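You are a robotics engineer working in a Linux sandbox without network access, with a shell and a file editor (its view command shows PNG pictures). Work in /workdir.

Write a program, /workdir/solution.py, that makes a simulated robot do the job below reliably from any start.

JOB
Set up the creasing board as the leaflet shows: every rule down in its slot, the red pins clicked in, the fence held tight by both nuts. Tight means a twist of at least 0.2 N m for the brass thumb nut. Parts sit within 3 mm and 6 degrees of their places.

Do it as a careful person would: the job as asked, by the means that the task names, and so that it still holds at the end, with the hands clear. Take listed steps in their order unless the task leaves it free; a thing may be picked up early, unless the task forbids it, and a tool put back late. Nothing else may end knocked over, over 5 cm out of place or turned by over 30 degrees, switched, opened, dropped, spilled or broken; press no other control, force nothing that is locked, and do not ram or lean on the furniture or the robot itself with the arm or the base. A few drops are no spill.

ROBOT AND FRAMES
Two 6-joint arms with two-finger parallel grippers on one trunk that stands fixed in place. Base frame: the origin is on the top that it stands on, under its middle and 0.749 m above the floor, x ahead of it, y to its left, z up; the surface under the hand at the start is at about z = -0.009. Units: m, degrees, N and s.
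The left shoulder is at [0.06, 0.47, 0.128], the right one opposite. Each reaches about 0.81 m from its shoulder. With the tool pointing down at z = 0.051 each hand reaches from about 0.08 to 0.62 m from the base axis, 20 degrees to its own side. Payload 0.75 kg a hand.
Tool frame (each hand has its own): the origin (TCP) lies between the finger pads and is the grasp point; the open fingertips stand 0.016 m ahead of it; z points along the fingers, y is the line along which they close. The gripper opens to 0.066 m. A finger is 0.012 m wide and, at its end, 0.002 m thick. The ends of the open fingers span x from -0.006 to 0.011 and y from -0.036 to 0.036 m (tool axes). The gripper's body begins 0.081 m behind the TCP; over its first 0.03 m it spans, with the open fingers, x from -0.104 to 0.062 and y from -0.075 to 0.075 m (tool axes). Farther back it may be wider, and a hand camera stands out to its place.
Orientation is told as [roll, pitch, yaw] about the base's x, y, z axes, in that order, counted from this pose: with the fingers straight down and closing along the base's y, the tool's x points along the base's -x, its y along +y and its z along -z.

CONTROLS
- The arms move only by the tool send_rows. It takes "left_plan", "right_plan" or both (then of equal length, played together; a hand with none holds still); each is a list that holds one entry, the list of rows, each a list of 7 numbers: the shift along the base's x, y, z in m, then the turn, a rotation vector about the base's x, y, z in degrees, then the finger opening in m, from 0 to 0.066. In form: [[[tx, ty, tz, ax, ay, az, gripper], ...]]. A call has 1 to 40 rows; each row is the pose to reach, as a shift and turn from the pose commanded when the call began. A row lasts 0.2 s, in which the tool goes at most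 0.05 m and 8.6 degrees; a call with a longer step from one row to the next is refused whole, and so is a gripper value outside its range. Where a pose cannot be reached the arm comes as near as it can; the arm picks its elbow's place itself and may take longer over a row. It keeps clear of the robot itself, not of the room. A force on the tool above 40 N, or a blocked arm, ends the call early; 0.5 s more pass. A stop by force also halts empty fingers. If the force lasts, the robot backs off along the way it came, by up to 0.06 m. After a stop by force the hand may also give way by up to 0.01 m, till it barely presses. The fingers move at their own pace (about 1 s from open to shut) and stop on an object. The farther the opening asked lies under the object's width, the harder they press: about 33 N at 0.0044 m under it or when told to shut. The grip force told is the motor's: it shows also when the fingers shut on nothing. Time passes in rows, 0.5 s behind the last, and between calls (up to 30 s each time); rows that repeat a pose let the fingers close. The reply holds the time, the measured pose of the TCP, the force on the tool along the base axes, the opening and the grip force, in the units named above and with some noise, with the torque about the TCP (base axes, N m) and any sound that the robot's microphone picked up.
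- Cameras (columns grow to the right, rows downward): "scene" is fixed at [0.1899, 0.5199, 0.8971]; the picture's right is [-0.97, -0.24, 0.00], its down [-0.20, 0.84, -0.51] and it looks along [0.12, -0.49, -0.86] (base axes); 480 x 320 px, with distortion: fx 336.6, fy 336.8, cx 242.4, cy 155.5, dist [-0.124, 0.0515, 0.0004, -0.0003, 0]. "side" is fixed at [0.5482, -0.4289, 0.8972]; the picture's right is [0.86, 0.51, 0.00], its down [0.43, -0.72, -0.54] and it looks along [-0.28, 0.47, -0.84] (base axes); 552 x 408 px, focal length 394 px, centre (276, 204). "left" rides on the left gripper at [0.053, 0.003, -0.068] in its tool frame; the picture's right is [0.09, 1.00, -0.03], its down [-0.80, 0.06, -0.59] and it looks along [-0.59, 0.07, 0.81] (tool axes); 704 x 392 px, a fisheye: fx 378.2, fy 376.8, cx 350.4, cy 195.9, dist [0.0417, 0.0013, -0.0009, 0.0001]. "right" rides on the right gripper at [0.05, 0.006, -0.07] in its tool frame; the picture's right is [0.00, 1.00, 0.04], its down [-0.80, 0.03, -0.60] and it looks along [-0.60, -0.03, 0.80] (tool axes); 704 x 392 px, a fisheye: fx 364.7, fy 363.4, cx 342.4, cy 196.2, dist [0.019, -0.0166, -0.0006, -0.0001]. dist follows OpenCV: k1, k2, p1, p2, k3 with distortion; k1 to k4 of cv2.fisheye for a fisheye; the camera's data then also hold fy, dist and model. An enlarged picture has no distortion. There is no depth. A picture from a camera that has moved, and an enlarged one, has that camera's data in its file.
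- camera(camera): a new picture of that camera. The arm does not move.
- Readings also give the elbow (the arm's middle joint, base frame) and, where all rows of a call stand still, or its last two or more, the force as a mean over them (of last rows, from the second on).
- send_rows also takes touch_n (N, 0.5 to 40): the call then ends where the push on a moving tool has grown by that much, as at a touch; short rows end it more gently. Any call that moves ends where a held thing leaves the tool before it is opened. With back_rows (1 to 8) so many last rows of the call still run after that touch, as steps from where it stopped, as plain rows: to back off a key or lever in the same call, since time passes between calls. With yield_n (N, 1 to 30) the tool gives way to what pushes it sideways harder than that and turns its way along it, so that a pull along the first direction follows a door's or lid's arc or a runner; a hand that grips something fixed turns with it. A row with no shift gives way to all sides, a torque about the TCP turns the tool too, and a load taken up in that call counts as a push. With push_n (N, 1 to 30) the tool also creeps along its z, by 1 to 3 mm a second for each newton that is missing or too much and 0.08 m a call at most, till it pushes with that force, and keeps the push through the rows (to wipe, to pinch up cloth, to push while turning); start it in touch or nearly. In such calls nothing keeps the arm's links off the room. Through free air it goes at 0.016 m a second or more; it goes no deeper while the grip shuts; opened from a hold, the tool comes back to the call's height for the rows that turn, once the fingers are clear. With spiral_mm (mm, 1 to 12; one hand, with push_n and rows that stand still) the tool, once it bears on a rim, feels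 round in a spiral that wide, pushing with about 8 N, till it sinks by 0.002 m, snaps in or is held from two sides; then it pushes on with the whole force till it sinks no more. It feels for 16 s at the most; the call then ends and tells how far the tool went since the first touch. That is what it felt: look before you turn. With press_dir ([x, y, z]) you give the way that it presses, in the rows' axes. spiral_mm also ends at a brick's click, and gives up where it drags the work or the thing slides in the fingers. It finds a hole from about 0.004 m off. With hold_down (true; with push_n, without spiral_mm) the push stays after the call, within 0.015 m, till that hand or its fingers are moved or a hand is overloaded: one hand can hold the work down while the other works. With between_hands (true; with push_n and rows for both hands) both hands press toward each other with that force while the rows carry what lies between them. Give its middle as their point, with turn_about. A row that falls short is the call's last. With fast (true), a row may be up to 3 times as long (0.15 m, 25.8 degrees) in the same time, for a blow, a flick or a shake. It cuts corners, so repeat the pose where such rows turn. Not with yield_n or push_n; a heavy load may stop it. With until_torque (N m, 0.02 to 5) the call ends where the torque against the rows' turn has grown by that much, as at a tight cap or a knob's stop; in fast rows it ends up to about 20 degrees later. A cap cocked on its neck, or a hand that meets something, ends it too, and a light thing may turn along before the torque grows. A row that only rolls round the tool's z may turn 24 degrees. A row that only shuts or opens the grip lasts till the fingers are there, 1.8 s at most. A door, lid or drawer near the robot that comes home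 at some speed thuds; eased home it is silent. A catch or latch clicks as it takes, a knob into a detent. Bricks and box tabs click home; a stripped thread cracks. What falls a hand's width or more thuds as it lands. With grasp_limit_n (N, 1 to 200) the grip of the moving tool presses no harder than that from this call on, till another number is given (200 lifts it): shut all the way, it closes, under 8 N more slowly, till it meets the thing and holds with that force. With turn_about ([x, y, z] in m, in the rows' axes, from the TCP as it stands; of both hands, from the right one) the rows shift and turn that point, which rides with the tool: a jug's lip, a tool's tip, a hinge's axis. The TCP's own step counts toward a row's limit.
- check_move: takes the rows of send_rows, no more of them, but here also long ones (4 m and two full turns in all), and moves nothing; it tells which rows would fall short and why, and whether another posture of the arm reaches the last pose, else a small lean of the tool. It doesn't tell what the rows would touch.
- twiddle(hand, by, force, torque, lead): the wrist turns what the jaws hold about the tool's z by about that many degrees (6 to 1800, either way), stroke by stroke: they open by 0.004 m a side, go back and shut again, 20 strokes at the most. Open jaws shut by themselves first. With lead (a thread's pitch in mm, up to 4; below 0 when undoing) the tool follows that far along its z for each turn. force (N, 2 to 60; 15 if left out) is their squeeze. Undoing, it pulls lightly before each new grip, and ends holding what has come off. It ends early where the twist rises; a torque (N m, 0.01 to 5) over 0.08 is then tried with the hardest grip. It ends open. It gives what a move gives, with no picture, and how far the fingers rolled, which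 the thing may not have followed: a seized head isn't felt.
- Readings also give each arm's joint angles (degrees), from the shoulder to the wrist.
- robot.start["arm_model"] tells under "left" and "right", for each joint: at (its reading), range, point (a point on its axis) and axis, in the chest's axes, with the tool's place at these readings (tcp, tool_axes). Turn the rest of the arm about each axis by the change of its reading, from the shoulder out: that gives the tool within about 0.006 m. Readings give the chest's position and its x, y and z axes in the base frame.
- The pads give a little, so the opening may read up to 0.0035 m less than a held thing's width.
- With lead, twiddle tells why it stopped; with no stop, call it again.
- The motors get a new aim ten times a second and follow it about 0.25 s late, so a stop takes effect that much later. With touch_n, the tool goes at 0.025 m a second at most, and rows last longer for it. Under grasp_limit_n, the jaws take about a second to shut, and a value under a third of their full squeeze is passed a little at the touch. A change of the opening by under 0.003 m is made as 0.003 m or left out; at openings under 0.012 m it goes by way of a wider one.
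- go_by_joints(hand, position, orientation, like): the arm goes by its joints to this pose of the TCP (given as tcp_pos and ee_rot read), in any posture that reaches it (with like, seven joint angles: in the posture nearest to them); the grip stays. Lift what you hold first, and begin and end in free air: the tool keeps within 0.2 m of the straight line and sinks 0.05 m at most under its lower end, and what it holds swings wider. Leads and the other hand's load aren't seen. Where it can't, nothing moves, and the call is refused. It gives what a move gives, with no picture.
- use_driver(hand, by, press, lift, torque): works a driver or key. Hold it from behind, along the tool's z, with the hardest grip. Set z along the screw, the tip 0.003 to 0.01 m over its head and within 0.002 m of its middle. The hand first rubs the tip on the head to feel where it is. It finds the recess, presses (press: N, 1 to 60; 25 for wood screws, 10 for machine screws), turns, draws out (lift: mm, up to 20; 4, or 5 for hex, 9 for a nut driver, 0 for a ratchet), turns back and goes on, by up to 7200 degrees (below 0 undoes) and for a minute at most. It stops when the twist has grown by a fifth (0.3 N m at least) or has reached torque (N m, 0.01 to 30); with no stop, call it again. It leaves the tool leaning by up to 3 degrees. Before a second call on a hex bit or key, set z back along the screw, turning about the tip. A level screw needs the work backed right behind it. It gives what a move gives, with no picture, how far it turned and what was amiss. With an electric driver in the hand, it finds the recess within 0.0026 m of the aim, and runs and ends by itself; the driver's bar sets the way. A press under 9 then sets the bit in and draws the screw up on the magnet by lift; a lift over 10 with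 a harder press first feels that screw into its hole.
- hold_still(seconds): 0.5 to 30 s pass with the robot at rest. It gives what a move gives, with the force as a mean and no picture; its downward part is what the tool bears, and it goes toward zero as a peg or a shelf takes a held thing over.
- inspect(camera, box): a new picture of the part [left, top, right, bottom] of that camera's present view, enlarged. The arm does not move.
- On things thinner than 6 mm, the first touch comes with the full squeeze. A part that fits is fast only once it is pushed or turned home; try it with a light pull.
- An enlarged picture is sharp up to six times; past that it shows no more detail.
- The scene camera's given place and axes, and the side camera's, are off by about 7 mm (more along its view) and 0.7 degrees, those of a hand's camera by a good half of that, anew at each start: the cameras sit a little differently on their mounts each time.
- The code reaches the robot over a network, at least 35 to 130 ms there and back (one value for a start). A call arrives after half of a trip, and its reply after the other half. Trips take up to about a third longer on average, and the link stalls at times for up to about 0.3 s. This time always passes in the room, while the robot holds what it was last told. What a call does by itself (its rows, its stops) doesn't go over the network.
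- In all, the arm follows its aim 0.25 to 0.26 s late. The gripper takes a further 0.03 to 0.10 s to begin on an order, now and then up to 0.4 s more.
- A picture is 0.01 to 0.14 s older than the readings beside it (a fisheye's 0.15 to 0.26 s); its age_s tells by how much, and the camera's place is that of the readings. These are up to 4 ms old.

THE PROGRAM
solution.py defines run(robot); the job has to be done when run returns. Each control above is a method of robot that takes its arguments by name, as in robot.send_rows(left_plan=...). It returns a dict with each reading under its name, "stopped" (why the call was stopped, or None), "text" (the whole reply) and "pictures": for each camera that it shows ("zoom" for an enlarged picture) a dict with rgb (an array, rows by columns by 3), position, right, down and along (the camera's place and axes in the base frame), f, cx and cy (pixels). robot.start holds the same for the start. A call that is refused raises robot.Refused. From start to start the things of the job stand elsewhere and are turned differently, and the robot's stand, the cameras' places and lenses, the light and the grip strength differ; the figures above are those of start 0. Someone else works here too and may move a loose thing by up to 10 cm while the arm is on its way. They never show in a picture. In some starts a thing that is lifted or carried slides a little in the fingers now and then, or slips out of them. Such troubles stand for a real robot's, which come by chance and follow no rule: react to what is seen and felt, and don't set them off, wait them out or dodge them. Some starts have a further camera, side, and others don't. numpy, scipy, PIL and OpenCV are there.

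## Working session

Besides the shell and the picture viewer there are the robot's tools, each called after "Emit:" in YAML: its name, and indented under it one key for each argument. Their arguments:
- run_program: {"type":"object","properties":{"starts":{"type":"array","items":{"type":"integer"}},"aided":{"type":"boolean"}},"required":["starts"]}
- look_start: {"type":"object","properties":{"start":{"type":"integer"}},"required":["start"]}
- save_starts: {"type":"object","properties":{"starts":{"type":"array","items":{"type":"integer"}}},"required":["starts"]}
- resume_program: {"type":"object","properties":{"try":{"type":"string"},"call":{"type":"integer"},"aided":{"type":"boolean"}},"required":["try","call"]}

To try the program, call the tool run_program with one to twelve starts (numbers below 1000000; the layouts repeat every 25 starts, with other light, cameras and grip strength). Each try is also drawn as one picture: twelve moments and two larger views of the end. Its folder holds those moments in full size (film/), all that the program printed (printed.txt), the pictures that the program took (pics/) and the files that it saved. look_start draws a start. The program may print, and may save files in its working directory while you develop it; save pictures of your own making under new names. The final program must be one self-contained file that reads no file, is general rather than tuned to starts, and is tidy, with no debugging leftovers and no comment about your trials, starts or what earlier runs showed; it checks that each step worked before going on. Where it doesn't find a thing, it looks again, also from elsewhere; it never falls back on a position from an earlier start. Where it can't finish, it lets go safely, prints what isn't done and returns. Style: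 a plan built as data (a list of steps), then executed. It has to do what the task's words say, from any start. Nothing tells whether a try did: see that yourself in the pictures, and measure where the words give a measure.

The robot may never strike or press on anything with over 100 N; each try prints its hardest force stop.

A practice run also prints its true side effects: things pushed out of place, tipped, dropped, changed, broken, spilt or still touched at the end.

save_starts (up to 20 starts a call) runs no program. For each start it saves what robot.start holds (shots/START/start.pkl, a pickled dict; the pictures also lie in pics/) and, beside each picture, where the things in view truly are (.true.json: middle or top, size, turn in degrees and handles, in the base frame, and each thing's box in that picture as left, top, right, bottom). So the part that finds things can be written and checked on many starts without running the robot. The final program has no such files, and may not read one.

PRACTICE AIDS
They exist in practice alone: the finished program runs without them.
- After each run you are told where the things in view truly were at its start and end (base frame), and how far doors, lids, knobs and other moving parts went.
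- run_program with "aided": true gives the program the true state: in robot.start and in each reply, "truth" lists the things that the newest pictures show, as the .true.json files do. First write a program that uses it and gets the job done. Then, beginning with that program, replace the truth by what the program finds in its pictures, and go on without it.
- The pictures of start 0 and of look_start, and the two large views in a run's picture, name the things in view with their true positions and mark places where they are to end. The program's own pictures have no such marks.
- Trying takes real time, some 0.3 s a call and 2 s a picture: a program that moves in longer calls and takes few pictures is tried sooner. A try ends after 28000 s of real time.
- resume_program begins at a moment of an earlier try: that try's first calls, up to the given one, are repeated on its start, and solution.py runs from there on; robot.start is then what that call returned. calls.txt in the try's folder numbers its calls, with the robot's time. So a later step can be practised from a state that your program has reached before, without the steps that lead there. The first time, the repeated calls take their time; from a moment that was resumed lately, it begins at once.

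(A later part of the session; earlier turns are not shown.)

Emit:
run_program:
  starts: [0,2,5,13,14,22]
  aided: true

```text
start 0: the program ran to its end; ended at 1214 s after 882 calls; force stops 1, the hardest at 48 N; side effects: none; picture: runs/020_start0/film.png
truly, at the start (base frame, m): creasing board middle [0.354, -0.014, 0.014], turned -94.0 degrees; long creasing rule middle [0.372, 0.283, 0.01], turned 87.0 degrees; long creasing rule middle [0.338, 0.285, 0.01], turned 87.0 degrees; medium creasing rule middle [0.306, 0.317, 0.01], turned 87.0 degrees; medium creasing rule middle [0.268, 0.259, 0.01], turned 87.0 degrees; short creasing rule middle [0.3, 0.227, 0.01], turned 87.0 degrees; short creasing rule middle [0.273, 0.349, 0.01], turned 87.0 degrees; short creasing rule middle [0.238, 0.331, 0.01], turned 87.0 degrees; short creasing rule middle [0.234, 0.251, 0.01], turned 87.0 degrees; blue fence bar middle [0.282, -0.182, 0.0], turned -12.0 degrees; red side pin middle [0.314, -0.332, -0.002], turned 112.0 degrees; brass thumb nut middle [0.245, -0.269, -0.002], turned 118.0 degrees; red side pin middle [0.443, -0.234, -0.002], turned 112.0 degrees; brass thumb nut middle [0.353, -0.331, -0.002], turned -168.0 degrees; slotted rule holder middle [0.303, 0.287, -0.001], turned -93.0 degrees; pin holder middle [0.373, -0.257, 0.0], turned -93.0 degrees
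truly, at the end (base frame, m): creasing board middle [0.354, -0.014, 0.014], turned -94.0 degrees; long creasing rule middle [0.384, -0.016, 0.009], turned 86.0 degrees; long creasing rule middle [0.284, -0.011, 0.015], turned 86.0 degrees; medium creasing rule middle [0.329, -0.087, 0.009], turned -4.0 degrees; medium creasing rule middle [0.339, 0.062, 0.009], turned 176.0 degrees; short creasing rule middle [0.403, -0.093, 0.009], turned 176.0 degrees; short creasing rule middle [0.255, -0.083, 0.009], turned -4.0 degrees; short creasing rule middle [0.413, 0.057, 0.009], turned 176.0 degrees; short creasing rule middle [0.266, 0.067, 0.009], turned 176.0 degrees; blue fence bar middle [0.456, -0.02, 0.018], turned 86.0 degrees; red side pin middle [0.382, 0.099, 0.015], turned -66.0 degrees; brass thumb nut middle [0.452, -0.081, 0.039], turned 179.0 degrees; red side pin middle [0.302, 0.105, 0.015], turned -93.0 degrees; brass thumb nut middle [0.46, 0.039, 0.04], turned -47.0 degrees; pink layer cake middle [0.294, -0.468, 0.014], turned 87.0 degrees; green coconut cake middle [0.23, -0.464, 0.016], turned 87.0 degrees

start 2: the program ran to its end; ended at 1413 s after 1030 calls; force stops 0; side effects: none; picture: runs/020_start2/film.png
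truly, at the start (base frame, m): 
truly, at the end (base frame, m): creasing board middle [0.368, 0.035, 0.019], turned 99.0 degrees; long creasing rule middle [0.437, 0.046, 0.014], turned 99.0 degrees; long creasing rule middle [0.339, 0.03, 0.014], turned 99.0 degrees; medium creasing rule middle [0.4, -0.036, 0.014], turned 9.0 degrees; medium creasing rule middle [0.376, 0.112, 0.014], turned -171.0 degrees; short creasing rule middle [0.473, -0.024, 0.014], turned 9.0 degrees; short creasing rule middle [0.327, -0.048, 0.014], turned 9.0 degrees; short creasing rule middle [0.449, 0.124, 0.014], turned 9.0 degrees; short creasing rule middle [0.303, 0.1, 0.014], turned -171.0 degrees; blue fence bar middle [0.268, 0.019, 0.023], turned 99.0 degrees; red side pin middle [0.446, -0.069, 0.019], turned 44.0 degrees; brass thumb nut middle [0.277, -0.041, 0.041], turned -34.0 degrees; red side pin middle [0.367, -0.082, 0.02], turned -157.0 degrees; brass thumb nut middle [0.258, 0.077, 0.045], turned 31.0 degrees; green coconut cake middle [0.302, -0.444, 0.021], turned 94.0 degrees; pink layer cake middle [0.365, -0.44, 0.019], turned 94.0 degrees

start 5: the program ran to its end; ended at 1216 s after 827 calls; force stops 0; side effects: none; picture: runs/020_start5/film.png
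truly, at the start (base frame, m): creasing board middle [0.305, -0.014, 0.017], turned 156.0 degrees; long creasing rule middle [0.489, 0.298, 0.013], turned 62.0 degrees; long creasing rule middle [0.459, 0.314, 0.013], turned 62.0 degrees; medium creasing rule middle [0.444, 0.357, 0.013], turned 62.0 degrees; medium creasing rule middle [0.385, 0.32, 0.013], turned 62.0 degrees; short creasing rule middle [0.401, 0.278, 0.013], turned -119.0 degrees; short creasing rule middle [0.428, 0.399, 0.013], turned 62.0 degrees; short creasing rule middle [0.389, 0.398, 0.013], turned 62.0 degrees; short creasing rule middle [0.351, 0.327, 0.013], turned 62.0 degrees; blue fence bar middle [0.604, -0.267, 0.003], turned -24.0 degrees; red side pin middle [0.28, -0.307, 0.001], turned -88.0 degrees; brass thumb nut middle [0.105, -0.206, 0.001], turned 128.0 degrees; red side pin middle [0.38, -0.259, 0.017], turned 75.0 degrees; brass thumb nut middle [0.222, -0.236, 0.001], turned -164.0 degrees; pin holder middle [0.355, -0.263, 0.003], turned -80.0 degrees; slotted rule holder middle [0.429, 0.331, 0.002], turned -118.0 degrees
truly, at the end (base frame, m): creasing board middle [0.302, -0.012, 0.017], turned 155.0 degrees; long creasing rule middle [0.29, -0.039, 0.018], turned -25.0 degrees; long creasing rule middle [0.332, 0.051, 0.012], turned -25.0 degrees; medium creasing rule middle [0.379, -0.026, 0.012], turned -115.0 degrees; medium creasing rule middle [0.243, 0.038, 0.012], turned -115.0 degrees; short creasing rule middle [0.347, -0.093, 0.012], turned -116.0 degrees; short creasing rule middle [0.411, 0.04, 0.012], turned -115.0 degrees; short creasing rule middle [0.212, -0.029, 0.012], turned -115.0 degrees; short creasing rule middle [0.275, 0.105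, 0.012], turned -115.0 degrees; blue fence bar middle [0.258, -0.103, 0.021], turned 155.0 degrees; red side pin middle [0.398, -0.079, 0.017], turned 15.0 degrees; brass thumb nut middle [0.313, -0.13, 0.038], turned 28.0 degrees; red side pin middle [0.432, -0.007, 0.018], turned 97.0 degrees; brass thumb nut middle [0.204, -0.078, 0.043], turned 38.0 degrees; pink layer cake middle [0.303, -0.445, 0.017], turned 110.0 degrees; green coconut cake middle [0.254, -0.48, 0.019], turned 84.0 degrees

start 13: the program ran to its end; ended at 1254 s after 821 calls; force stops 0; side effects: none; picture: runs/020_start13/film.png
truly, at the start (base frame, m): creasing board middle [0.259, 0.124, 0.014], turned 99.0 degrees; long creasing rule middle [0.388, 0.46, 0.011], turned 105.0 degrees; long creasing rule middle [0.355, 0.451, 0.011], turned 105.0 degrees; medium creasing rule middle [0.315, 0.471, 0.011], turned 105.0 degrees; medium creasing rule middle [0.298, 0.404, 0.011], turned 105.0 degrees; short creasing rule middle [0.338, 0.384, 0.011], turned 105.0 degrees; short creasing rule middle [0.274, 0.491, 0.011], turned 105.0 degrees; short creasing rule middle [0.246, 0.463, 0.011], turned 105.0 degrees; short creasing rule middle [0.267, 0.385, 0.011], turned 105.0 degrees; blue fence bar middle [0.331, -0.048, 0.001], turned 15.0 degrees; red side pin middle [0.434, -0.127, -0.001], turned 19.0 degrees; brass thumb nut middle [0.294, -0.129, -0.001], turned -151.0 degrees; red side pin middle [0.458, -0.042, -0.001], turned 111.0 degrees; brass thumb nut middle [0.226, -0.262, -0.001], turned -27.0 degrees; pin holder middle [0.455, -0.193, 0.001], turned -30.0 degrees; slotted rule holder middle [0.322, 0.442, 0.0], turned -75.0 degrees
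truly, at the end (base frame, m): creasing board middle [0.26, 0.126, 0.014], turned 98.0 degrees; long creasing rule middle [0.329, 0.136, 0.01], turned 98.0 degrees; long creasing rule middle [0.23, 0.122, 0.01], turned 98.0 degrees; medium creasing rule middle [0.29, 0.054, 0.01], turned -172.0 degrees; medium creasing rule middle [0.268, 0.203, 0.01], turned -172.0 degrees; short creasing rule middle [0.363, 0.065, 0.01], turned -172.0 degrees; short creasing rule middle [0.216, 0.044, 0.01], turned -172.0 degrees; short creasing rule middle [0.342, 0.213, 0.01], turned -172.0 degrees; short creasing rule middle [0.195, 0.193, 0.01], turned -172.0 degrees; blue fence bar middle [0.159, 0.111, 0.019], turned 98.0 degrees; red side pin middle [0.335, 0.021, 0.015], turned -164.0 degrees; brass thumb nut middle [0.15, 0.171, 0.035], turned -177.0 degrees; red side pin middle [0.256, 0.009, 0.015], turned -158.0 degrees; brass thumb nut middle [0.167, 0.052, 0.039], turned 67.0 degrees; green coconut cake middle [0.27, -0.427, 0.016], turned 95.0 degrees; pink layer cake middle [0.312, -0.373, 0.015], turned 78.0 degrees

start 14: the program ran to its end; ended at 1527 s after 1024 calls; force stops 0; side effects: none; picture: runs/020_start14/film.png
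truly, at the start (base frame, m): 
truly, at the end (base frame, m): creasing board middle [0.291, 0.033, 0.015], turned -94.0 degrees; long creasing rule middle [0.321, 0.031, 0.011], turned 86.0 degrees; long creasing rule middle [0.221, 0.038, 0.011], turned 86.0 degrees; medium creasing rule middle [0.266, -0.041, 0.011], turned 176.0 degrees; medium creasing rule middle [0.277, 0.109, 0.011], turned 176.0 degrees; short creasing rule middle [0.337, -0.047, 0.016], turned -5.0 degrees; short creasing rule middle [0.192, -0.035, 0.011], turned -4.0 degrees; short creasing rule middle [0.18, 0.383, 0.012], turned 79.0 degrees; short creasing rule middle [0.203, 0.115, 0.011], turned 176.0 degrees; blue fence bar middle [0.406, -0.127, 0.02], turned 119.0 degrees; red side pin middle [0.319, 0.146, 0.016], turned -158.0 degrees; brass thumb nut middle [0.397, 0.085, 0.04], turned -75.0 degrees; red side pin middle [0.24, 0.152, 0.016], turned -152.0 degrees; brass thumb nut middle [0.388, -0.035, 0.036], turned -109.0 degrees; pink layer cake middle [0.293, -0.441, 0.016], turned 79.0 degrees; green coconut cake middle [0.23, -0.428, 0.018], turned 79.0 degrees

start 22: the program ran to its end; ended at 1321 s after 1021 calls; force stops 0; side effects: none; picture: runs/020_start22/film.png
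truly, at the start (base frame, m): creasing board middle [0.326, 0.101, 0.013], turned -88.0 degrees; long creasing rule middle [0.375, 0.386, 0.009], turned 110.0 degrees; long creasing rule middle [0.343, 0.375, 0.009], turned 110.0 degrees; medium creasing rule middle [0.301, 0.391, 0.009], turned 110.0 degrees; medium creasing rule middle [0.289, 0.323, 0.009], turned 110.0 degrees; short creasing rule middle [0.332, 0.307, 0.009], turned 110.0 degrees; short creasing rule middle [0.259, 0.408, 0.009], turned 110.0 degrees; short creasing rule middle [0.233, 0.377, 0.009], turned 110.0 degrees; short creasing rule middle [0.261, 0.302, 0.009], turned 110.0 degrees; blue fence bar middle [0.348, -0.127, -0.001], turned -2.0 degrees; red side pin middle [0.375, -0.248, -0.003], turned 135.0 degrees; brass thumb nut middle [0.12, -0.108, -0.003], turned -116.0 degrees; red side pin middle [0.421, -0.183, 0.013], turned -155.0 degrees; brass thumb nut middle [0.23, -0.206, -0.003], turned 28.0 degrees; pin holder middle [0.396, -0.183, -0.001], turned -90.0 degrees; creasing board leaflet middle [0.579, 0.054, 0.123], turned -87.0 degrees
truly, at the end (base frame, m): creasing board middle [0.326, 0.101, 0.013], turned -88.0 degrees; long creasing rule middle [0.356, 0.103, 0.008], turned 92.0 degrees; long creasing rule middle [0.256, 0.098, 0.008], turned 93.0 degrees; medium creasing rule middle [0.309, 0.025, 0.008], turned -178.0 degrees; medium creasing rule middle [0.304, 0.175, 0.008], turned -178.0 degrees; short creasing rule middle [0.384, 0.028, 0.008], turned -178.0 degrees; short creasing rule middle [0.236, 0.023, 0.008], turned -178.0 degrees; short creasing rule middle [0.376, 0.179, 0.008], turned -177.0 degrees; short creasing rule middle [0.229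, 0.172, 0.008], turned -178.0 degrees; blue fence bar middle [0.314, 0.303, 0.019], turned 91.0 degrees; red side pin middle [0.261, 0.213, 0.014], turned -147.0 degrees; brass thumb nut middle [0.431, 0.046, 0.039], turned 123.0 degrees; red side pin middle [0.341, 0.217, 0.013], turned 120.0 degrees; brass thumb nut middle [0.374, 0.046, 0.015], turned 135.0 degrees; pink layer cake middle [0.286, -0.407, 0.013], turned 95.0 degrees; green coconut cake middle [0.223, -0.412, 0.015], turned 95.0 degrees
```

```bash
cd /workdir; for d in runs/020_*; do echo == $d; grep -E 'stiction|TROUBLE|Error|cpu|CLICK' $d/dbg.txt | cut -c1-150; grep INSERT $d/dbg.txt | awk '{printf "%s:%s ", substr($3,1,1), $NF}'; echo; done
```

```text
== runs/020_start0
   8 stiction left [0.12 0.78 0.2  0.11 0.4  0.26]
  34 stiction right [0.28 0.71 0.52 0.09 0.27 0.26]
 473 TROUBLE the right arm: stopped in row 1 (right hand): the force on the tool passed its limit at 48 N (the readings are from after the stop); the 
 542 CLICK snap
 558 TROUBLE the red pin is no longer where it was
 623 CLICK snap
 801 TROUBLE the left arm: stopped in row 5 (left hand): the held thing left the tool; the commanded pose is now the measured one
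 882 cpu 34.79
l:-0.15 l:5.88 m:1.69 m:2.96 s:-0.15 s:0.36 s:0.47 s:11.99 s:0.09 s:0.16 r:6.00 r:4.95 f:-0.32 t:5.89 t:0.09 t:3.37 
== runs/020_start13
   8 stiction left [0.1  0.56 0.51 0.14 0.02 0.02]
  38 stiction right [0.07 0.75 0.35 0.13 0.28 0.17]
 464 CLICK snap
 535 CLICK snap
 821 cpu 32.88
l:0.05 l:-0.10 m:0.02 m:-0.30 s:-0.51 s:0.26 s:-0.59 s:-0.28 r:4.40 r:7.61 f:-0.44 t:6.71 t:-0.09 t:6.25 
== runs/020_start14
   8 stiction left [0.06 0.7  0.19 0.2  0.44 0.11]
  38 stiction right [0.09 0.58 0.59 0.23 0.15 0.03]
 360 TROUBLE the left arm: out of reach
 470 CLICK snap
 537 CLICK snap
 607 TROUBLE the fingers did not get the fence
 768 TROUBLE the fence does not go into its place
1024 cpu 38.84
l:0.51 l:-0.15 m:0.15 m:0.09 s:11.05 s:-0.09 s:-0.04 s:-0.09 r:6.01 r:4.38 f:-0.24 f:27.51 f:27.18 f:27.26 f:27.41 f:27.21 f:27.09 f:27.37 f:27.04 t:6.36 t:0.34 t:9.70 t:5.95 
== runs/020_start2
   8 stiction left [0.08 0.77 0.46 0.25 0.23 0.23]
  34 stiction right [0.1  0.85 0.08 0.24 0.28 0.05]
 528 CLICK snap
 599 CLICK snap
 755 TROUBLE the fence does not go into its place
1030 cpu 35.36
l:12.30 l:1.05 l:-0.10 m:1.57 m:-0.07 s:2.15 s:0.03 s:-0.20 s:0.98 s:-0.07 r:1.61 r:3.81 f:26.67 f:26.54 f:26.26 f:26.54 f:26.43 f:26.74 f:26.58 f:26.51 f:-0.25 t:5.78 t:-0.19 t:9.12 t:11.00 t:8.82 t:6.14 
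== runs/020_start22
   8 stiction left [0.15 0.7  0.33 0.23 0.26 0.22]
  40 stiction right [ 0.04  1.03 -0.28  0.2   0.57  0.1 ]
 508 CLICK snap
 574 CLICK snap
 893 TROUBLE the thumb nut does not go into its place
 946 TROUBLE the left arm: stopped in row 30 (left hand): the arm was blocked (hand on something outside); the commanded pose is now the measured one
 983 TROUBLE the fingers do not get down beside the thumb nut
1016 TROUBLE the fingers do not get down beside the thumb nut
1021 cpu 40.84
l:0.33 l:0.04 m:0.04 m:-0.46 s:0.17 s:0.61 s:0.07 s:-0.09 r:1.54 r:6.32 r:4.59 f:-0.68 f:25.90 f:26.42 f:25.95 f:26.28 f:26.38 f:26.26 f:23.15 t:0.45 t:26.73 t:25.69 t:26.38 t:26.58 t:25.90 t:26.36 t:26.39 t:26.00 t:40.67 t:5.41 
== runs/020_start5
   8 stiction left [0.19 0.85 0.32 0.12 0.29 0.15]
  34 stiction right [0.15 0.93 0.01 0.21 0.43 0.15]
 540 CLICK snap
 601 CLICK snap
 798 TROUBLE the fingers did not get the thumb nut
 822 TROUBLE the left arm: stopped in row 6 (left hand): the held thing left the tool; the commanded pose is now the measured one
 827 cpu 30.93
l:6.02 l:0.02 m:-0.33 m:0.08 s:11.83 s:0.02 s:12.47 s:0.55 s:10.93 s:0.11 s:0.37 s:-0.18 r:5.56 r:5.36 f:-0.45 t:6.38 t:5.93 
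```

```bash
cd /workdir && ls && ls runs | tail -12 && wc -l src/*.py
```

```text
build.py
exp
pics
runs
shots
solution.py
src
start0
tools
v
017_start19
018_start13
018_start19
018_start3
019_start1
019_start19
020_start0
020_start13
020_start14
020_start2
020_start22
020_start5
  143 src/10_geometry.py
  213 src/20_pictures.py
  202 src/30_arm.py
  105 src/40_board.py
  171 src/45_parts.py
  114 src/50_calibration.py
  251 src/60_bench.py
  314 src/70_handling.py
   46 src/90_plan.py
 1559 total
```

```bash
cd /workdir && cat src/10_geometry.py src/20_pictures.py src/30_arm.py
```

```text
"""Sets up the creasing board in the leaflet's order: rules, red pins, fence, thumb nuts.

Each arm is first calibrated from pictures of the board and of its own fingers. The plan, a list of
steps, is then carried out: every part is found, taken, set in its place and checked by camera.
Lengths are in metres and angles in degrees; a pose is a 4 x 4 matrix in the base frame.
"""
import copy
import itertools
import time
from dataclasses import dataclass

import cv2
import numpy as np
from numpy.linalg import inv, norm
from scipy import ndimage

MM = 0.001
X, Y, Z = np.eye(3)


class Trouble(Exception):
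    """Something did not work; the step that raised it may be tried again."""


# ---------------------------------------------------------------------------------------- geometry

def mm(*values):
    return np.array(values, float) * MM


def first(option):
    return option[0]


def unit(vector):
    return vector / (norm(vector, axis=-1, keepdims=True) + 1e-12)


def wrap(angle, period=360.0):
    return (angle + period / 2) % period - period / 2


def shift(vector):
    pose = np.eye(4)
    pose[:3, 3] = vector
    return pose


def twist(motion):
    """The pose for a shift and a rotation vector."""
    pose = shift(motion[:3])
    pose[:3, :3] = cv2.Rodrigues(np.radians(motion[3:]))[0]
    return pose


def untwist(pose):
    return np.r_[pose[:3, 3], np.degrees(cv2.Rodrigues(pose[:3, :3])[0][:, 0])]


def turn(axis, angle):
    pose = np.eye(4)
    pose[:3, :3] = cv2.Rodrigues(np.radians(angle) * axis)[0]
    return pose


def flat(origin, yaw):
    """An upright pose."""
    return shift(origin) @ turn(Z, yaw)


def lifted(pose, height):
    return shift(height * Z) @ pose


def heading(vector):
    return np.degrees(np.arctan2(vector[1], vector[0]))


def tilt(pose):
    return np.degrees(np.arccos(np.clip(pose[2, 2], -1, 1)))


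def apply(pose, points):
    return np.asarray(points, float) @ pose[:3, :3].T + pose[:3, 3]


def difference(goal, pose):
    """The shift and the rotation vector, both in base axes, that take a pose to the goal."""
    return np.r_[goal[:3, 3] - pose[:3, 3], untwist(goal @ inv(pose))[3:]]


def corners(low, high):
    return np.array(list(itertools.product(*zip(low, high))), float)


# -------------------------------------------------------------------------------------- kinematics

DOWN = turn(Y, 180)
UPPER_ARM = np.array([0.06, 0.0, 0.3])
FOREARM = 0.3
HAND = 0.2
JOINT_LOW = np.array([-170, -60, 29, -120, 8, -170])
JOINT_HIGH = np.array([170, 68, 172, 120, 123, 170])


class Chain:
    """The nominal links of one arm."""

    def __init__(self, shoulder):
        self.shoulder = np.array(shoulder, float)

    def frames(self, joints):
        waist = flat(self.shoulder, joints[0])
        upper = waist @ turn(Y, joints[1])
        elbow = upper @ shift(UPPER_ARM) @ turn(Y, joints[2] - 90)
        roll = elbow @ shift(FOREARM * X) @ turn(X, joints[3])
        wrist = roll @ turn(Y, joints[4])
        tool = wrist @ shift(HAND * X) @ turn(X, joints[5]) @ turn(Y, 90)
        return waist, upper, elbow, roll, wrist, tool

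    def forward(self, joints):
        return self.frames(joints)[-1]

    def jacobian(self, joints):
        frames = self.frames(joints)
        axes = np.array([pose[:3, index] for pose, index in zip(frames, (2, 1, 1, 0, 1, 2))])
        levers = np.array([frames[-1][:3, 3] - pose[:3, 3] for pose in frames])
        return np.hstack([np.radians(np.cross(axes, levers)), axes]).T

    def inverse(self, pose):
        """Joint angles with the elbow up; a pose that is too far gives a straight elbow."""
        wrist = pose[:3, 3] - HAND * pose[:3, 2] - self.shoulder
        upper, crank = norm(UPPER_ARM), heading(UPPER_ARM[[2, 0]])
        cosine = (wrist @ wrist - upper ** 2 - FOREARM ** 2) / (2 * upper * FOREARM)
        bend = np.arccos(np.clip(cosine, -1, 1))
        rise = heading([norm(wrist[:2]), wrist[2]])
        rise += heading([upper + FOREARM * np.cos(bend), FOREARM * np.sin(bend)])
        bend = np.degrees(bend)
        rest = turn(Y, rise - bend) @ turn(Z, -heading(wrist)) @ pose @ turn(Y, -90)
        return np.array([heading(wrist), 90 - crank - rise, bend + crank,
                         heading([-rest[2, 0], rest[1, 0]]),
                         np.degrees(np.arccos(np.clip(rest[0, 0], -1, 1))),
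                         heading([rest[0, 2], rest[0, 1]])])
# ---------------------------------------------------------------------------------------- pictures

EDGE_NOISE = 0.5


def woodiness(red, green, blue):
    return red - 0.8 * blue


def brightness(red, green, blue):
    return (red + green + blue) / 3


def excess(more, less):
    """How much one colour outweighs another, in percent, whatever the light."""
    return 100 * (more - less) / (more + less + 12)


def redness(red, green, blue):
    return excess(red, np.maximum(blue, 1.6 * green - 0.6 * blue))


def brassiness(red, green, blue):
    return excess(np.min([green, 2 * red - green, 3 * green - 1.2 * red], 0).clip(0), blue)


def blueness(red, green, blue):
    return excess(blue, np.maximum(red, (red + 3 * green) / 4))


def steeliness(red, green, blue):
    return -excess(red, blue)


def any_colour(red, green, blue):
    return 16 * np.sqrt(np.dstack([red, green, blue]) + 8)


def chroma(red, green, blue):
    return np.dstack([excess(green, red), excess(red, blue)])


def camera_pose(data):
    pose = shift(data["position"])
    left, _, right = np.linalg.svd(np.column_stack([data["right"], data["down"], data["along"]]))
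    pose[:3, :3] = left @ right
    return pose


class Picture:
    """An enlarged (pinhole) picture, its true pose and the pixels that are not to be trusted."""

    def __init__(self, data, pose, joints):
        self.rgb = data["rgb"].astype(np.float32)
        self.focal = data["f"]
        self.centre = np.array([data["cx"] - 0.5, data["cy"] - 0.15])
        self.pose = pose
        self.joints = joints
        self.hidden = np.zeros(self.rgb.shape[:2], np.uint8)

    @property
    def eye(self):
        return self.pose[:3, 3]

    def project(self, points):
        local = apply(inv(self.pose), points)
        return local[..., :2] / np.maximum(local[..., 2:], MM) * self.focal + self.centre

    def ray(self, pixel):
        return unit(self.pose[:3, :3] @ np.r_[(pixel - self.centre) / self.focal, 1])

    def silhouette(self, points, margin=0):
        mask = np.zeros_like(self.hidden)
        hull = cv2.convexHull(np.clip(self.project(points), -3e4, 3e4).round().astype(np.int32))
        cv2.fillConvexPoly(mask, hull, 1)
        if margin:
            cv2.polylines(mask, [hull], True, 1, 2 * margin)
        return mask

    def without(self, solids, margin=3):
        """The same picture with these convex solids hidden as well."""
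        picture = copy.copy(self)
        picture.hidden = np.max([self.hidden] + [self.silhouette(solid, margin) for solid in solids], 0)
        return picture

    def channel(self, shade):
        return shade(*cv2.split(cv2.GaussianBlur(self.rgb, (0, 0), 0.7)))

    def read(self, image, pixels):
        """An image's values at a grid of pixels, and which of the pixels are in view."""
        pixels = np.clip(pixels, -9, 9e3).astype(np.float32)
        values = cv2.remap(image, pixels, None, cv2.INTER_LINEAR, borderMode=cv2.BORDER_REPLICATE)
        return values, cv2.remap(self.hidden, pixels, None, cv2.INTER_NEAREST, borderValue=1) == 0

    def sample(self, points):
        return self.read(self.rgb, self.project(points))


def grid(low, high, cell):
    """Points of a level plane; the first index runs along x."""
    x, y = np.meshgrid(np.arange(low[0], high[0], cell), np.arange(low[1], high[1], cell), indexing="ij")
    return np.stack([x, y, 0 * x], -1)


def segment(start, end, bright_side, count):
    """Edge samples; each row holds a point, the edge's direction and the way to its brighter side."""
    points = start + (end - start) * (np.arange(count)[:, None] + 0.5) / count
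    return np.hstack([points, np.tile(np.r_[unit(end - start), bright_side], (count, 1))])


def ring(centre, radius, outward, count):
    angles = np.arange(count) * 2 * np.pi / count
    spokes = np.c_[np.cos(angles), np.sin(angles), 0 * angles]
    return np.hstack([centre + radius * spokes, np.cross(Z, spokes), outward * spokes])


def trace(picture, image, pose, edges, reach):
    """Looks for the edges within reach (pixels) of where the pose puts them.

    Gives, for each sample in view, its offset (NaN if there is no edge) and how the sample's pixel
    moves across the edge as the pose is twisted.
    """
    points, tangents, sides = edges[:, :3], edges[:, 3:6], edges[:, 6:]

    def drift(directions):
        return (picture.project(apply(pose, points + 1e-5 * directions)) - pixels) / 1e-5

    pixels = picture.project(apply(pose, points))
    along = unit(drift(tangents))
    across = along[:, ::-1] * [-1, 1]
    across *= np.sign((drift(sides) * across).sum(1, keepdims=True))
    steps = np.arange(-reach - 1, reach + 1.01, 0.5)
    probes = (pixels[:, None, None] + steps[:, None, None] * across[:, None, None]
              + np.array([[-1.0], [0.0], [1.0]]) * along[:, None, None])
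    values, seen = picture.read(image, probes.reshape(len(edges), -1, 2))
    in_view = seen.all(1)
    profiles = values.reshape(*probes.shape[:3], -1).mean(2)
    rises = profiles[:, 2:] - profiles[:, :-2]
    rises = rises[..., 0] if image.ndim == 2 else norm(rises, axis=2)
    peak = 1 + rises[:, 1:-1].argmax(1)
    before, top, after = (rises[np.arange(len(peak)), peak + k] for k in (-1, 0, 1))
    offsets = steps[1 + peak] + 0.25 * (before - after) / np.minimum(before - 2 * top + after, -1e-6)
    offsets[(top < 2.0) | (top < before) | (top < after)] = np.nan
    slopes = np.stack([(drift(axis) * across).sum(1) for axis in (X, Y, Z)], 1)
    return offsets[in_view], np.hstack([slopes, np.radians(np.cross(points, slopes))])[in_view]


@dataclass
class Fit:
    pose: np.ndarray
    information: np.ndarray
    matched: int
    support: float


def fit_edges(pictures, shade, model, guess, leeway, reaches, start=None):
    """The pose, within about the leeway of the guess, at which a model's edges meet the pictures' edges.

    model(eye) gives the edges that are seen from that point of the model's own frame.
    """
    images = [picture.channel(shade) for picture in pictures]
    prior = np.diag(leeway ** -2)
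    pose = guess if start is None else start
    for reach in reaches:
        traces = [trace(picture, image, pose, model(apply(inv(pose), picture.eye)), reach)
                  for picture, image in zip(pictures, images)]
        offsets, slopes = (np.concatenate(part) for part in zip(*traces))
        in_view, found = len(offsets), np.isfinite(offsets)
        offsets, slopes = offsets[found], slopes[found]
        pull = prior @ untwist(inv(guess) @ pose)
        step = np.zeros(6)
        for scale in reach / np.array([2, 3, 4, 6, 6, 6]):
            misses = offsets - slopes @ step
            weighted = slopes.T / (1 + (misses / scale) ** 2) ** 2 / max(EDGE_NOISE, scale) ** 2
            information = weighted @ slopes
            step = np.linalg.solve(information + prior, weighted @ offsets - pull)
        pose = pose @ twist(step)
    matched = int((abs(misses) < 1.0).sum())
    return Fit(pose, information, matched, matched / max(in_view, 1))


def edge_map(picture):
    """For each pixel, the doubled direction of the edge there, of length 1 if the edge is distinct."""
    image = picture.channel(any_colour)
    dx, dy = (cv2.Sobel(image, cv2.CV_32F, *order) for order in ((1, 0), (0, 1)))
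    strength = (dx * dx + dy * dy).sum(2)
    doubled = np.dstack([(dx * dx - dy * dy).sum(2), 2 * (dx * dy).sum(2)])
    return doubled / (cv2.dilate(strength, np.ones((5, 5))) + 6 * np.median(strength))[..., None]


def likeliest(pictures, model, guess, leeway):
    """Samples poses round the guess, ever more narrowly, for the one whose edges the pictures show best."""
    random = np.random.default_rng(0)
    maps = [edge_map(picture) for picture in pictures]
    best = np.zeros((1, 6))
    for narrowing, blur in ((1.3, 4.0), (0.4, 2.5), (0.15, 1.5), (0.06, 1.0)):
        motions = best[random.integers(len(best), size=1200)] + narrowing * leeway * random.normal(size=(1200, 6))
        poses = guess @ np.array([twist(motion) for motion in motions])
        scores = 0
        for picture, directions in zip(pictures, maps):
            edges = model(apply(inv(guess @ twist(best[0])), picture.eye))
            pixels, ahead = (picture.project(points @ poses[:, :3, :3].transpose(0, 2, 1) + poses[:, None, :3, 3])
                             for points in (edges[:, :3], edges[:, :3] + 1e-4 * edges[:, 3:6]))
            u, v = np.moveaxis(unit(ahead - pixels), -1, 0)
            found, seen = picture.read(cv2.GaussianBlur(directions, (0, 0), blur), pixels)
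            scores += blur * ((found[..., 0] * (v * v - u * u) - 2 * found[..., 1] * u * v) * seen).mean(1)
        best = motions[np.argsort(0.004 * ((motions / leeway) ** 2).sum(1) - scores)[:25]]
    return guess @ twist(best[0])


def spread(level, height, tip, yaw):
    """How far a pose may be off: in millimetres level and in height, in degrees of tip and of yaw."""
    return np.r_[mm(level, level, height), tip, tip, yaw]
# -------------------------------------------------------------------------------------------- arms

OPEN = 0.066
PAD = mm(3, 0, 10.5)
SAG = np.array([0.0, -1.1, -0.45, 0.0, 0.0, 0.0])
STICTION = np.array([0.09, 0.56, 0.17, 0.06, 0.12, 0.12])
PARKING = np.array([0.27, 0.40, 0.28])
STEERING = 0.5
TOUCH = 7.0
ROW_SHIFT = 0.034
ROW_TURN = 6.5


class Stopped(Trouble):
    """The robot ended a move early."""


def hand(position, yaw, lean=0.0, roll=0.0):
    """A tool pose with the fingers down and the camera looking towards yaw; lean tips its view down."""
    return flat(position, yaw) @ turn(Y, lean) @ turn(X, roll) @ DOWN


def finger_solids(opening):
    blade = np.vstack([corners(mm(-1.6, -0.1, 15.6), mm(8.3, 1.9, 15.6)), corners(mm(-25.4, 6.6, -50), mm(21.5, 30.6, -50))])
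    carriage = corners(mm(-25, 8, -62), mm(19, 48, -40))
    return [(solid + opening / 2 * Y) * [1, side, 1] for solid in (blade, carriage) for side in (-1, 1)]


def finger_edges(opening):
    edges = np.vstack([segment(mm(-0.5, -0.1, 15.48), mm(7.2, -0.05, 15.58), Z, 8),
                       segment(mm(-2.03, 0.02, 14.24), mm(-12.68, 3.02, -15), -Y, 20),
                       segment(mm(8.55, 2.46, 14.12), mm(14.43, 15.23, -15), Y, 20)])
    edges[:, 1] += opening / 2
    return np.vstack([edges, edges * np.tile([1, -1, 1], 3)])


class Arm:
    """One arm. All poses are true ones: the calibrated errors lie between them and the readings."""

    def __init__(self, robot, side):
        start = robot.start
        self.robot, self.side = robot, side
        self.chain = Chain(np.add(start["chest position"], start["arm_model"][side]["point"][1]))
        self.mirror = np.sign(self.chain.shoulder[1])
        self.lens = start["pictures"][side]
        self.errors = np.zeros(18)
        self.finger_margin = 35
        self.opening = OPEN
        self.sag, self.stiction = SAG, STICTION
        self.load = None
        self.parked = False
        self.sounds = ""
        self.read(start)
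        self.aim = self.joints + self.sag
        self.mount = inv(self.chain.forward(self.joints)) @ camera_pose(self.lens)

    def read(self, reply):
        roll, pitch, yaw = reply[f"{self.side}_ee_rot"]
        self.joints = self.chain.inverse(hand(reply[f"{self.side}_tcp_pos"], yaw, pitch, roll))
        self.width = reply[f"{self.side}_grip_width"]
        self.force = np.array(reply[f"{self.side}_ft_force"])
        self.torque = np.array(reply[f"{self.side}_ft_torque"])
        self.sounds += reply.get("heard") or ""

    def stand(self, errors):
        return shift(self.chain.shoulder) @ twist(errors[:6]) @ shift(-self.chain.shoulder)

    def tool_at(self, joints, errors=None):
        errors = self.errors if errors is None else errors
        return self.stand(errors) @ self.chain.forward(joints + errors[6:12])

    def bracket(self, errors=None):
        """The camera's pose in the tool frame."""
        return self.mount @ twist((self.errors if errors is None else errors)[12:])

    @property
    def pose(self):
        return self.tool_at(self.joints)

    def joints_for(self, pose):
        return self.chain.inverse(inv(self.stand(self.errors)) @ pose) - self.errors[6:12]

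    def reaches(self, pose, margin=0.0):
        joints = self.joints_for(pose)
        return bool(np.all(joints > JOINT_LOW + margin) and np.all(joints < JOINT_HIGH - margin))

    def jump(self, position, yaw, lean):
        """Goes by the joints to a pose as it is read, after which the commanded pose is known exactly."""
        self.aim = self.chain.inverse(hand(position, yaw, lean))
        like = np.insert(self.aim * [-self.mirror, 1, 1, -self.mirror, 1, -self.mirror], 2, 0.0)
        self.read(self.robot.go_by_joints(hand=self.side, position=[float(v) for v in position],
                                          orientation=[0.0, float(lean), float(yaw)], like=like.tolist()))
        self.sag = SAG

    def send(self, aims, **options):
        """Commands a row for each set of joint angles."""
        self.parked = False
        poses = [self.chain.forward(self.aim)]
        for before, aim in zip([self.aim] + aims, aims):
            step = difference(self.chain.forward(aim), poses[-1])
            count = int(max(norm(step[:3]) / 0.045, norm(step[3:]) / 8.2)) + 1
            poses += [self.chain.forward(before + (aim - before) * (n + 1) / count) for n in range(count)]
        for first in range(0, len(poses) - 1, 40):
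            rows = [[*difference(pose, poses[first]).tolist(), float(self.opening)] for pose in poses[first + 1:first + 41]]
            reply = self.robot.send_rows(**{f"{self.side}_plan": [rows]}, **options)
            self.read(reply)
            if reply["stopped"] or "out of reach" in reply["text"]:
                self.aim = self.joints
                raise Stopped(f"the {self.side} arm: {reply['stopped'] or 'out of reach'}")
        self.aim = aims[-1]

    def line(self, start, goal, pace):
        """Joint angles along a straight way of the TCP; the wrist unwinds as the joints' ranges ask."""
        end = self.joints_for(goal)
        origin = self.tool_at(start)[:3, 3]
        turns = [self.tool_at(start + (end - start) * share) for share in np.linspace(0, 1, 5)]
        swing = 4 * max(norm(difference(b, a)[3:]) for a, b in zip(turns, turns[1:]))
        count = int(max(norm(goal[:3, 3] - origin) / pace, swing / ROW_TURN)) + 1
        way = []
        for share in np.arange(1, count + 1) / count:
            pose = self.tool_at(start + (end - start) * share)
            pose[:3, 3] = origin + (goal[:3, 3] - origin) * share
            way.append(self.joints_for(pose) if self.reaches(pose, -3) else start + (end - start) * share)
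        return way

    def move(self, *goals, pace=ROW_SHIFT, free=True, **options):
        """Goes straight from pose to pose, aiming each joint ahead by its sag and its stiction."""
        if not all(self.reaches(goal, -5) for goal in goals):
            raise Trouble(f"a pose is out of the {self.side} arm's reach")
        way = [self.joints]
        for goal in goals:
            way += self.line(way[-1], goal, pace)
        band = self.stiction
        lead, aims = np.clip(self.aim - self.joints - self.sag, -band, band), []
        for before, joints in zip(way, way[1:]):
            lead = np.clip(lead + 8 * band * (joints - before), -band, band)
            aims.append(joints + self.sag + lead)
        self.send(aims + aims[-1:], **options)
        if free:
            lag = self.aim - self.joints
            self.sag = np.where(abs(lead) >= band, lag - lead, np.clip(self.sag, lag - band, lag + band))

    def measure_stiction(self):
        """Swings all joints to and fro, and sees by how much they trail their aims."""
        middle, lags = self.aim, []
        for sign in (1, -1, 1, -1):
            self.send([middle + sign * swing for swing in (0.0, 1.0, 2.0, 2.5)])
            lags.append(sign * (self.aim - self.joints))
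        self.stiction = np.clip(np.mean(lags, 0), STICTION / 2, 3 * STICTION)
        dbg('stiction', self.side, np.mean(lags, 0))

    def creep(self, goal, way=-Z, push=TOUCH, stride=0.003):
        """Goes on along the way to the goal in short steps, each of which steers back onto the line.

        It ends early where the tool is held up and pushes that hard, and tells how far is left.
        """
        owed = 0.0
        trail = []  #dev
        for _ in range(60):
            miss = difference(goal, self.pose)
            left = miss[:3] @ way
            trail.append(np.r_[six(miss), self.force, owed * 1000])  #dev
            if left < 0.0007 or owed > 0.03 or (owed > 0.0015 and -self.force @ way > push):
                break
            step = min(stride, left)
            motion = STEERING * miss + np.r_[(step - STEERING * left) * way, 0, 0, 0]
            self.send([self.aim + np.linalg.solve(self.chain.jacobian(self.joints), motion)])
            owed = max(0.0, owed + step - left + difference(goal, self.pose)[:3] @ way)
        note(trail=np.array(trail), goal=goal, side=self.side)
        dbg('   creep', len(trail), six(miss), 'owed', owed * 1000, self.force)
        return left

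    def grip(self, opening):
        self.opening = opening
        self.send([self.aim] * 2)

    def look(self, target=None, size=None):
        """A picture of the wide view beside the fingers, or of so many metres round a target."""
        middle, half = np.array([0.0, -0.35]), 0.95
        if target is not None:
            local = apply(inv(self.pose @ self.bracket()), target)
            depth = max(local[2], 0.02)
            middle = np.clip(local[:2] / depth, -0.5, 0.5)
            half = min(size / depth + abs(local[:2] / depth - middle).max(), 1.1)
            middle[0] = np.clip(middle[0], half - 1.1, 1.1 - half)
        (left, row), (right, other_row) = (self.fisheye(middle + [side * half, 0]) for side in (-1, 1))
        row = (row + other_row) / 2
        time.sleep(0.3)
        reply = self.robot.inspect(camera=self.side, box=[float(v) for v in (left, row - 8, right, row + 8)])
        data = reply["pictures"]["zoom"]
        joints = self.chain.inverse(camera_pose(data) @ inv(self.mount))
        picture = Picture(data, self.tool_at(joints) @ self.bracket(), joints)
        return picture.without([apply(self.tool_at(joints), solid) for solid in finger_solids(self.width)], self.finger_margin)

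    def fisheye(self, slope):
        lens, angle = self.lens, np.arctan(norm(slope))
        radius = angle * (1 + sum(k * angle ** (2 * n + 2) for n, k in enumerate(lens["dist"])))
        return radius * unit(slope) * [lens["f"], lens["fy"]] + [lens["cx"], lens["cy"]]

    def park(self):
        self.jump(PARKING * [1, self.mirror, 1], -20 * self.mirror, 5)
        self.parked = True
```

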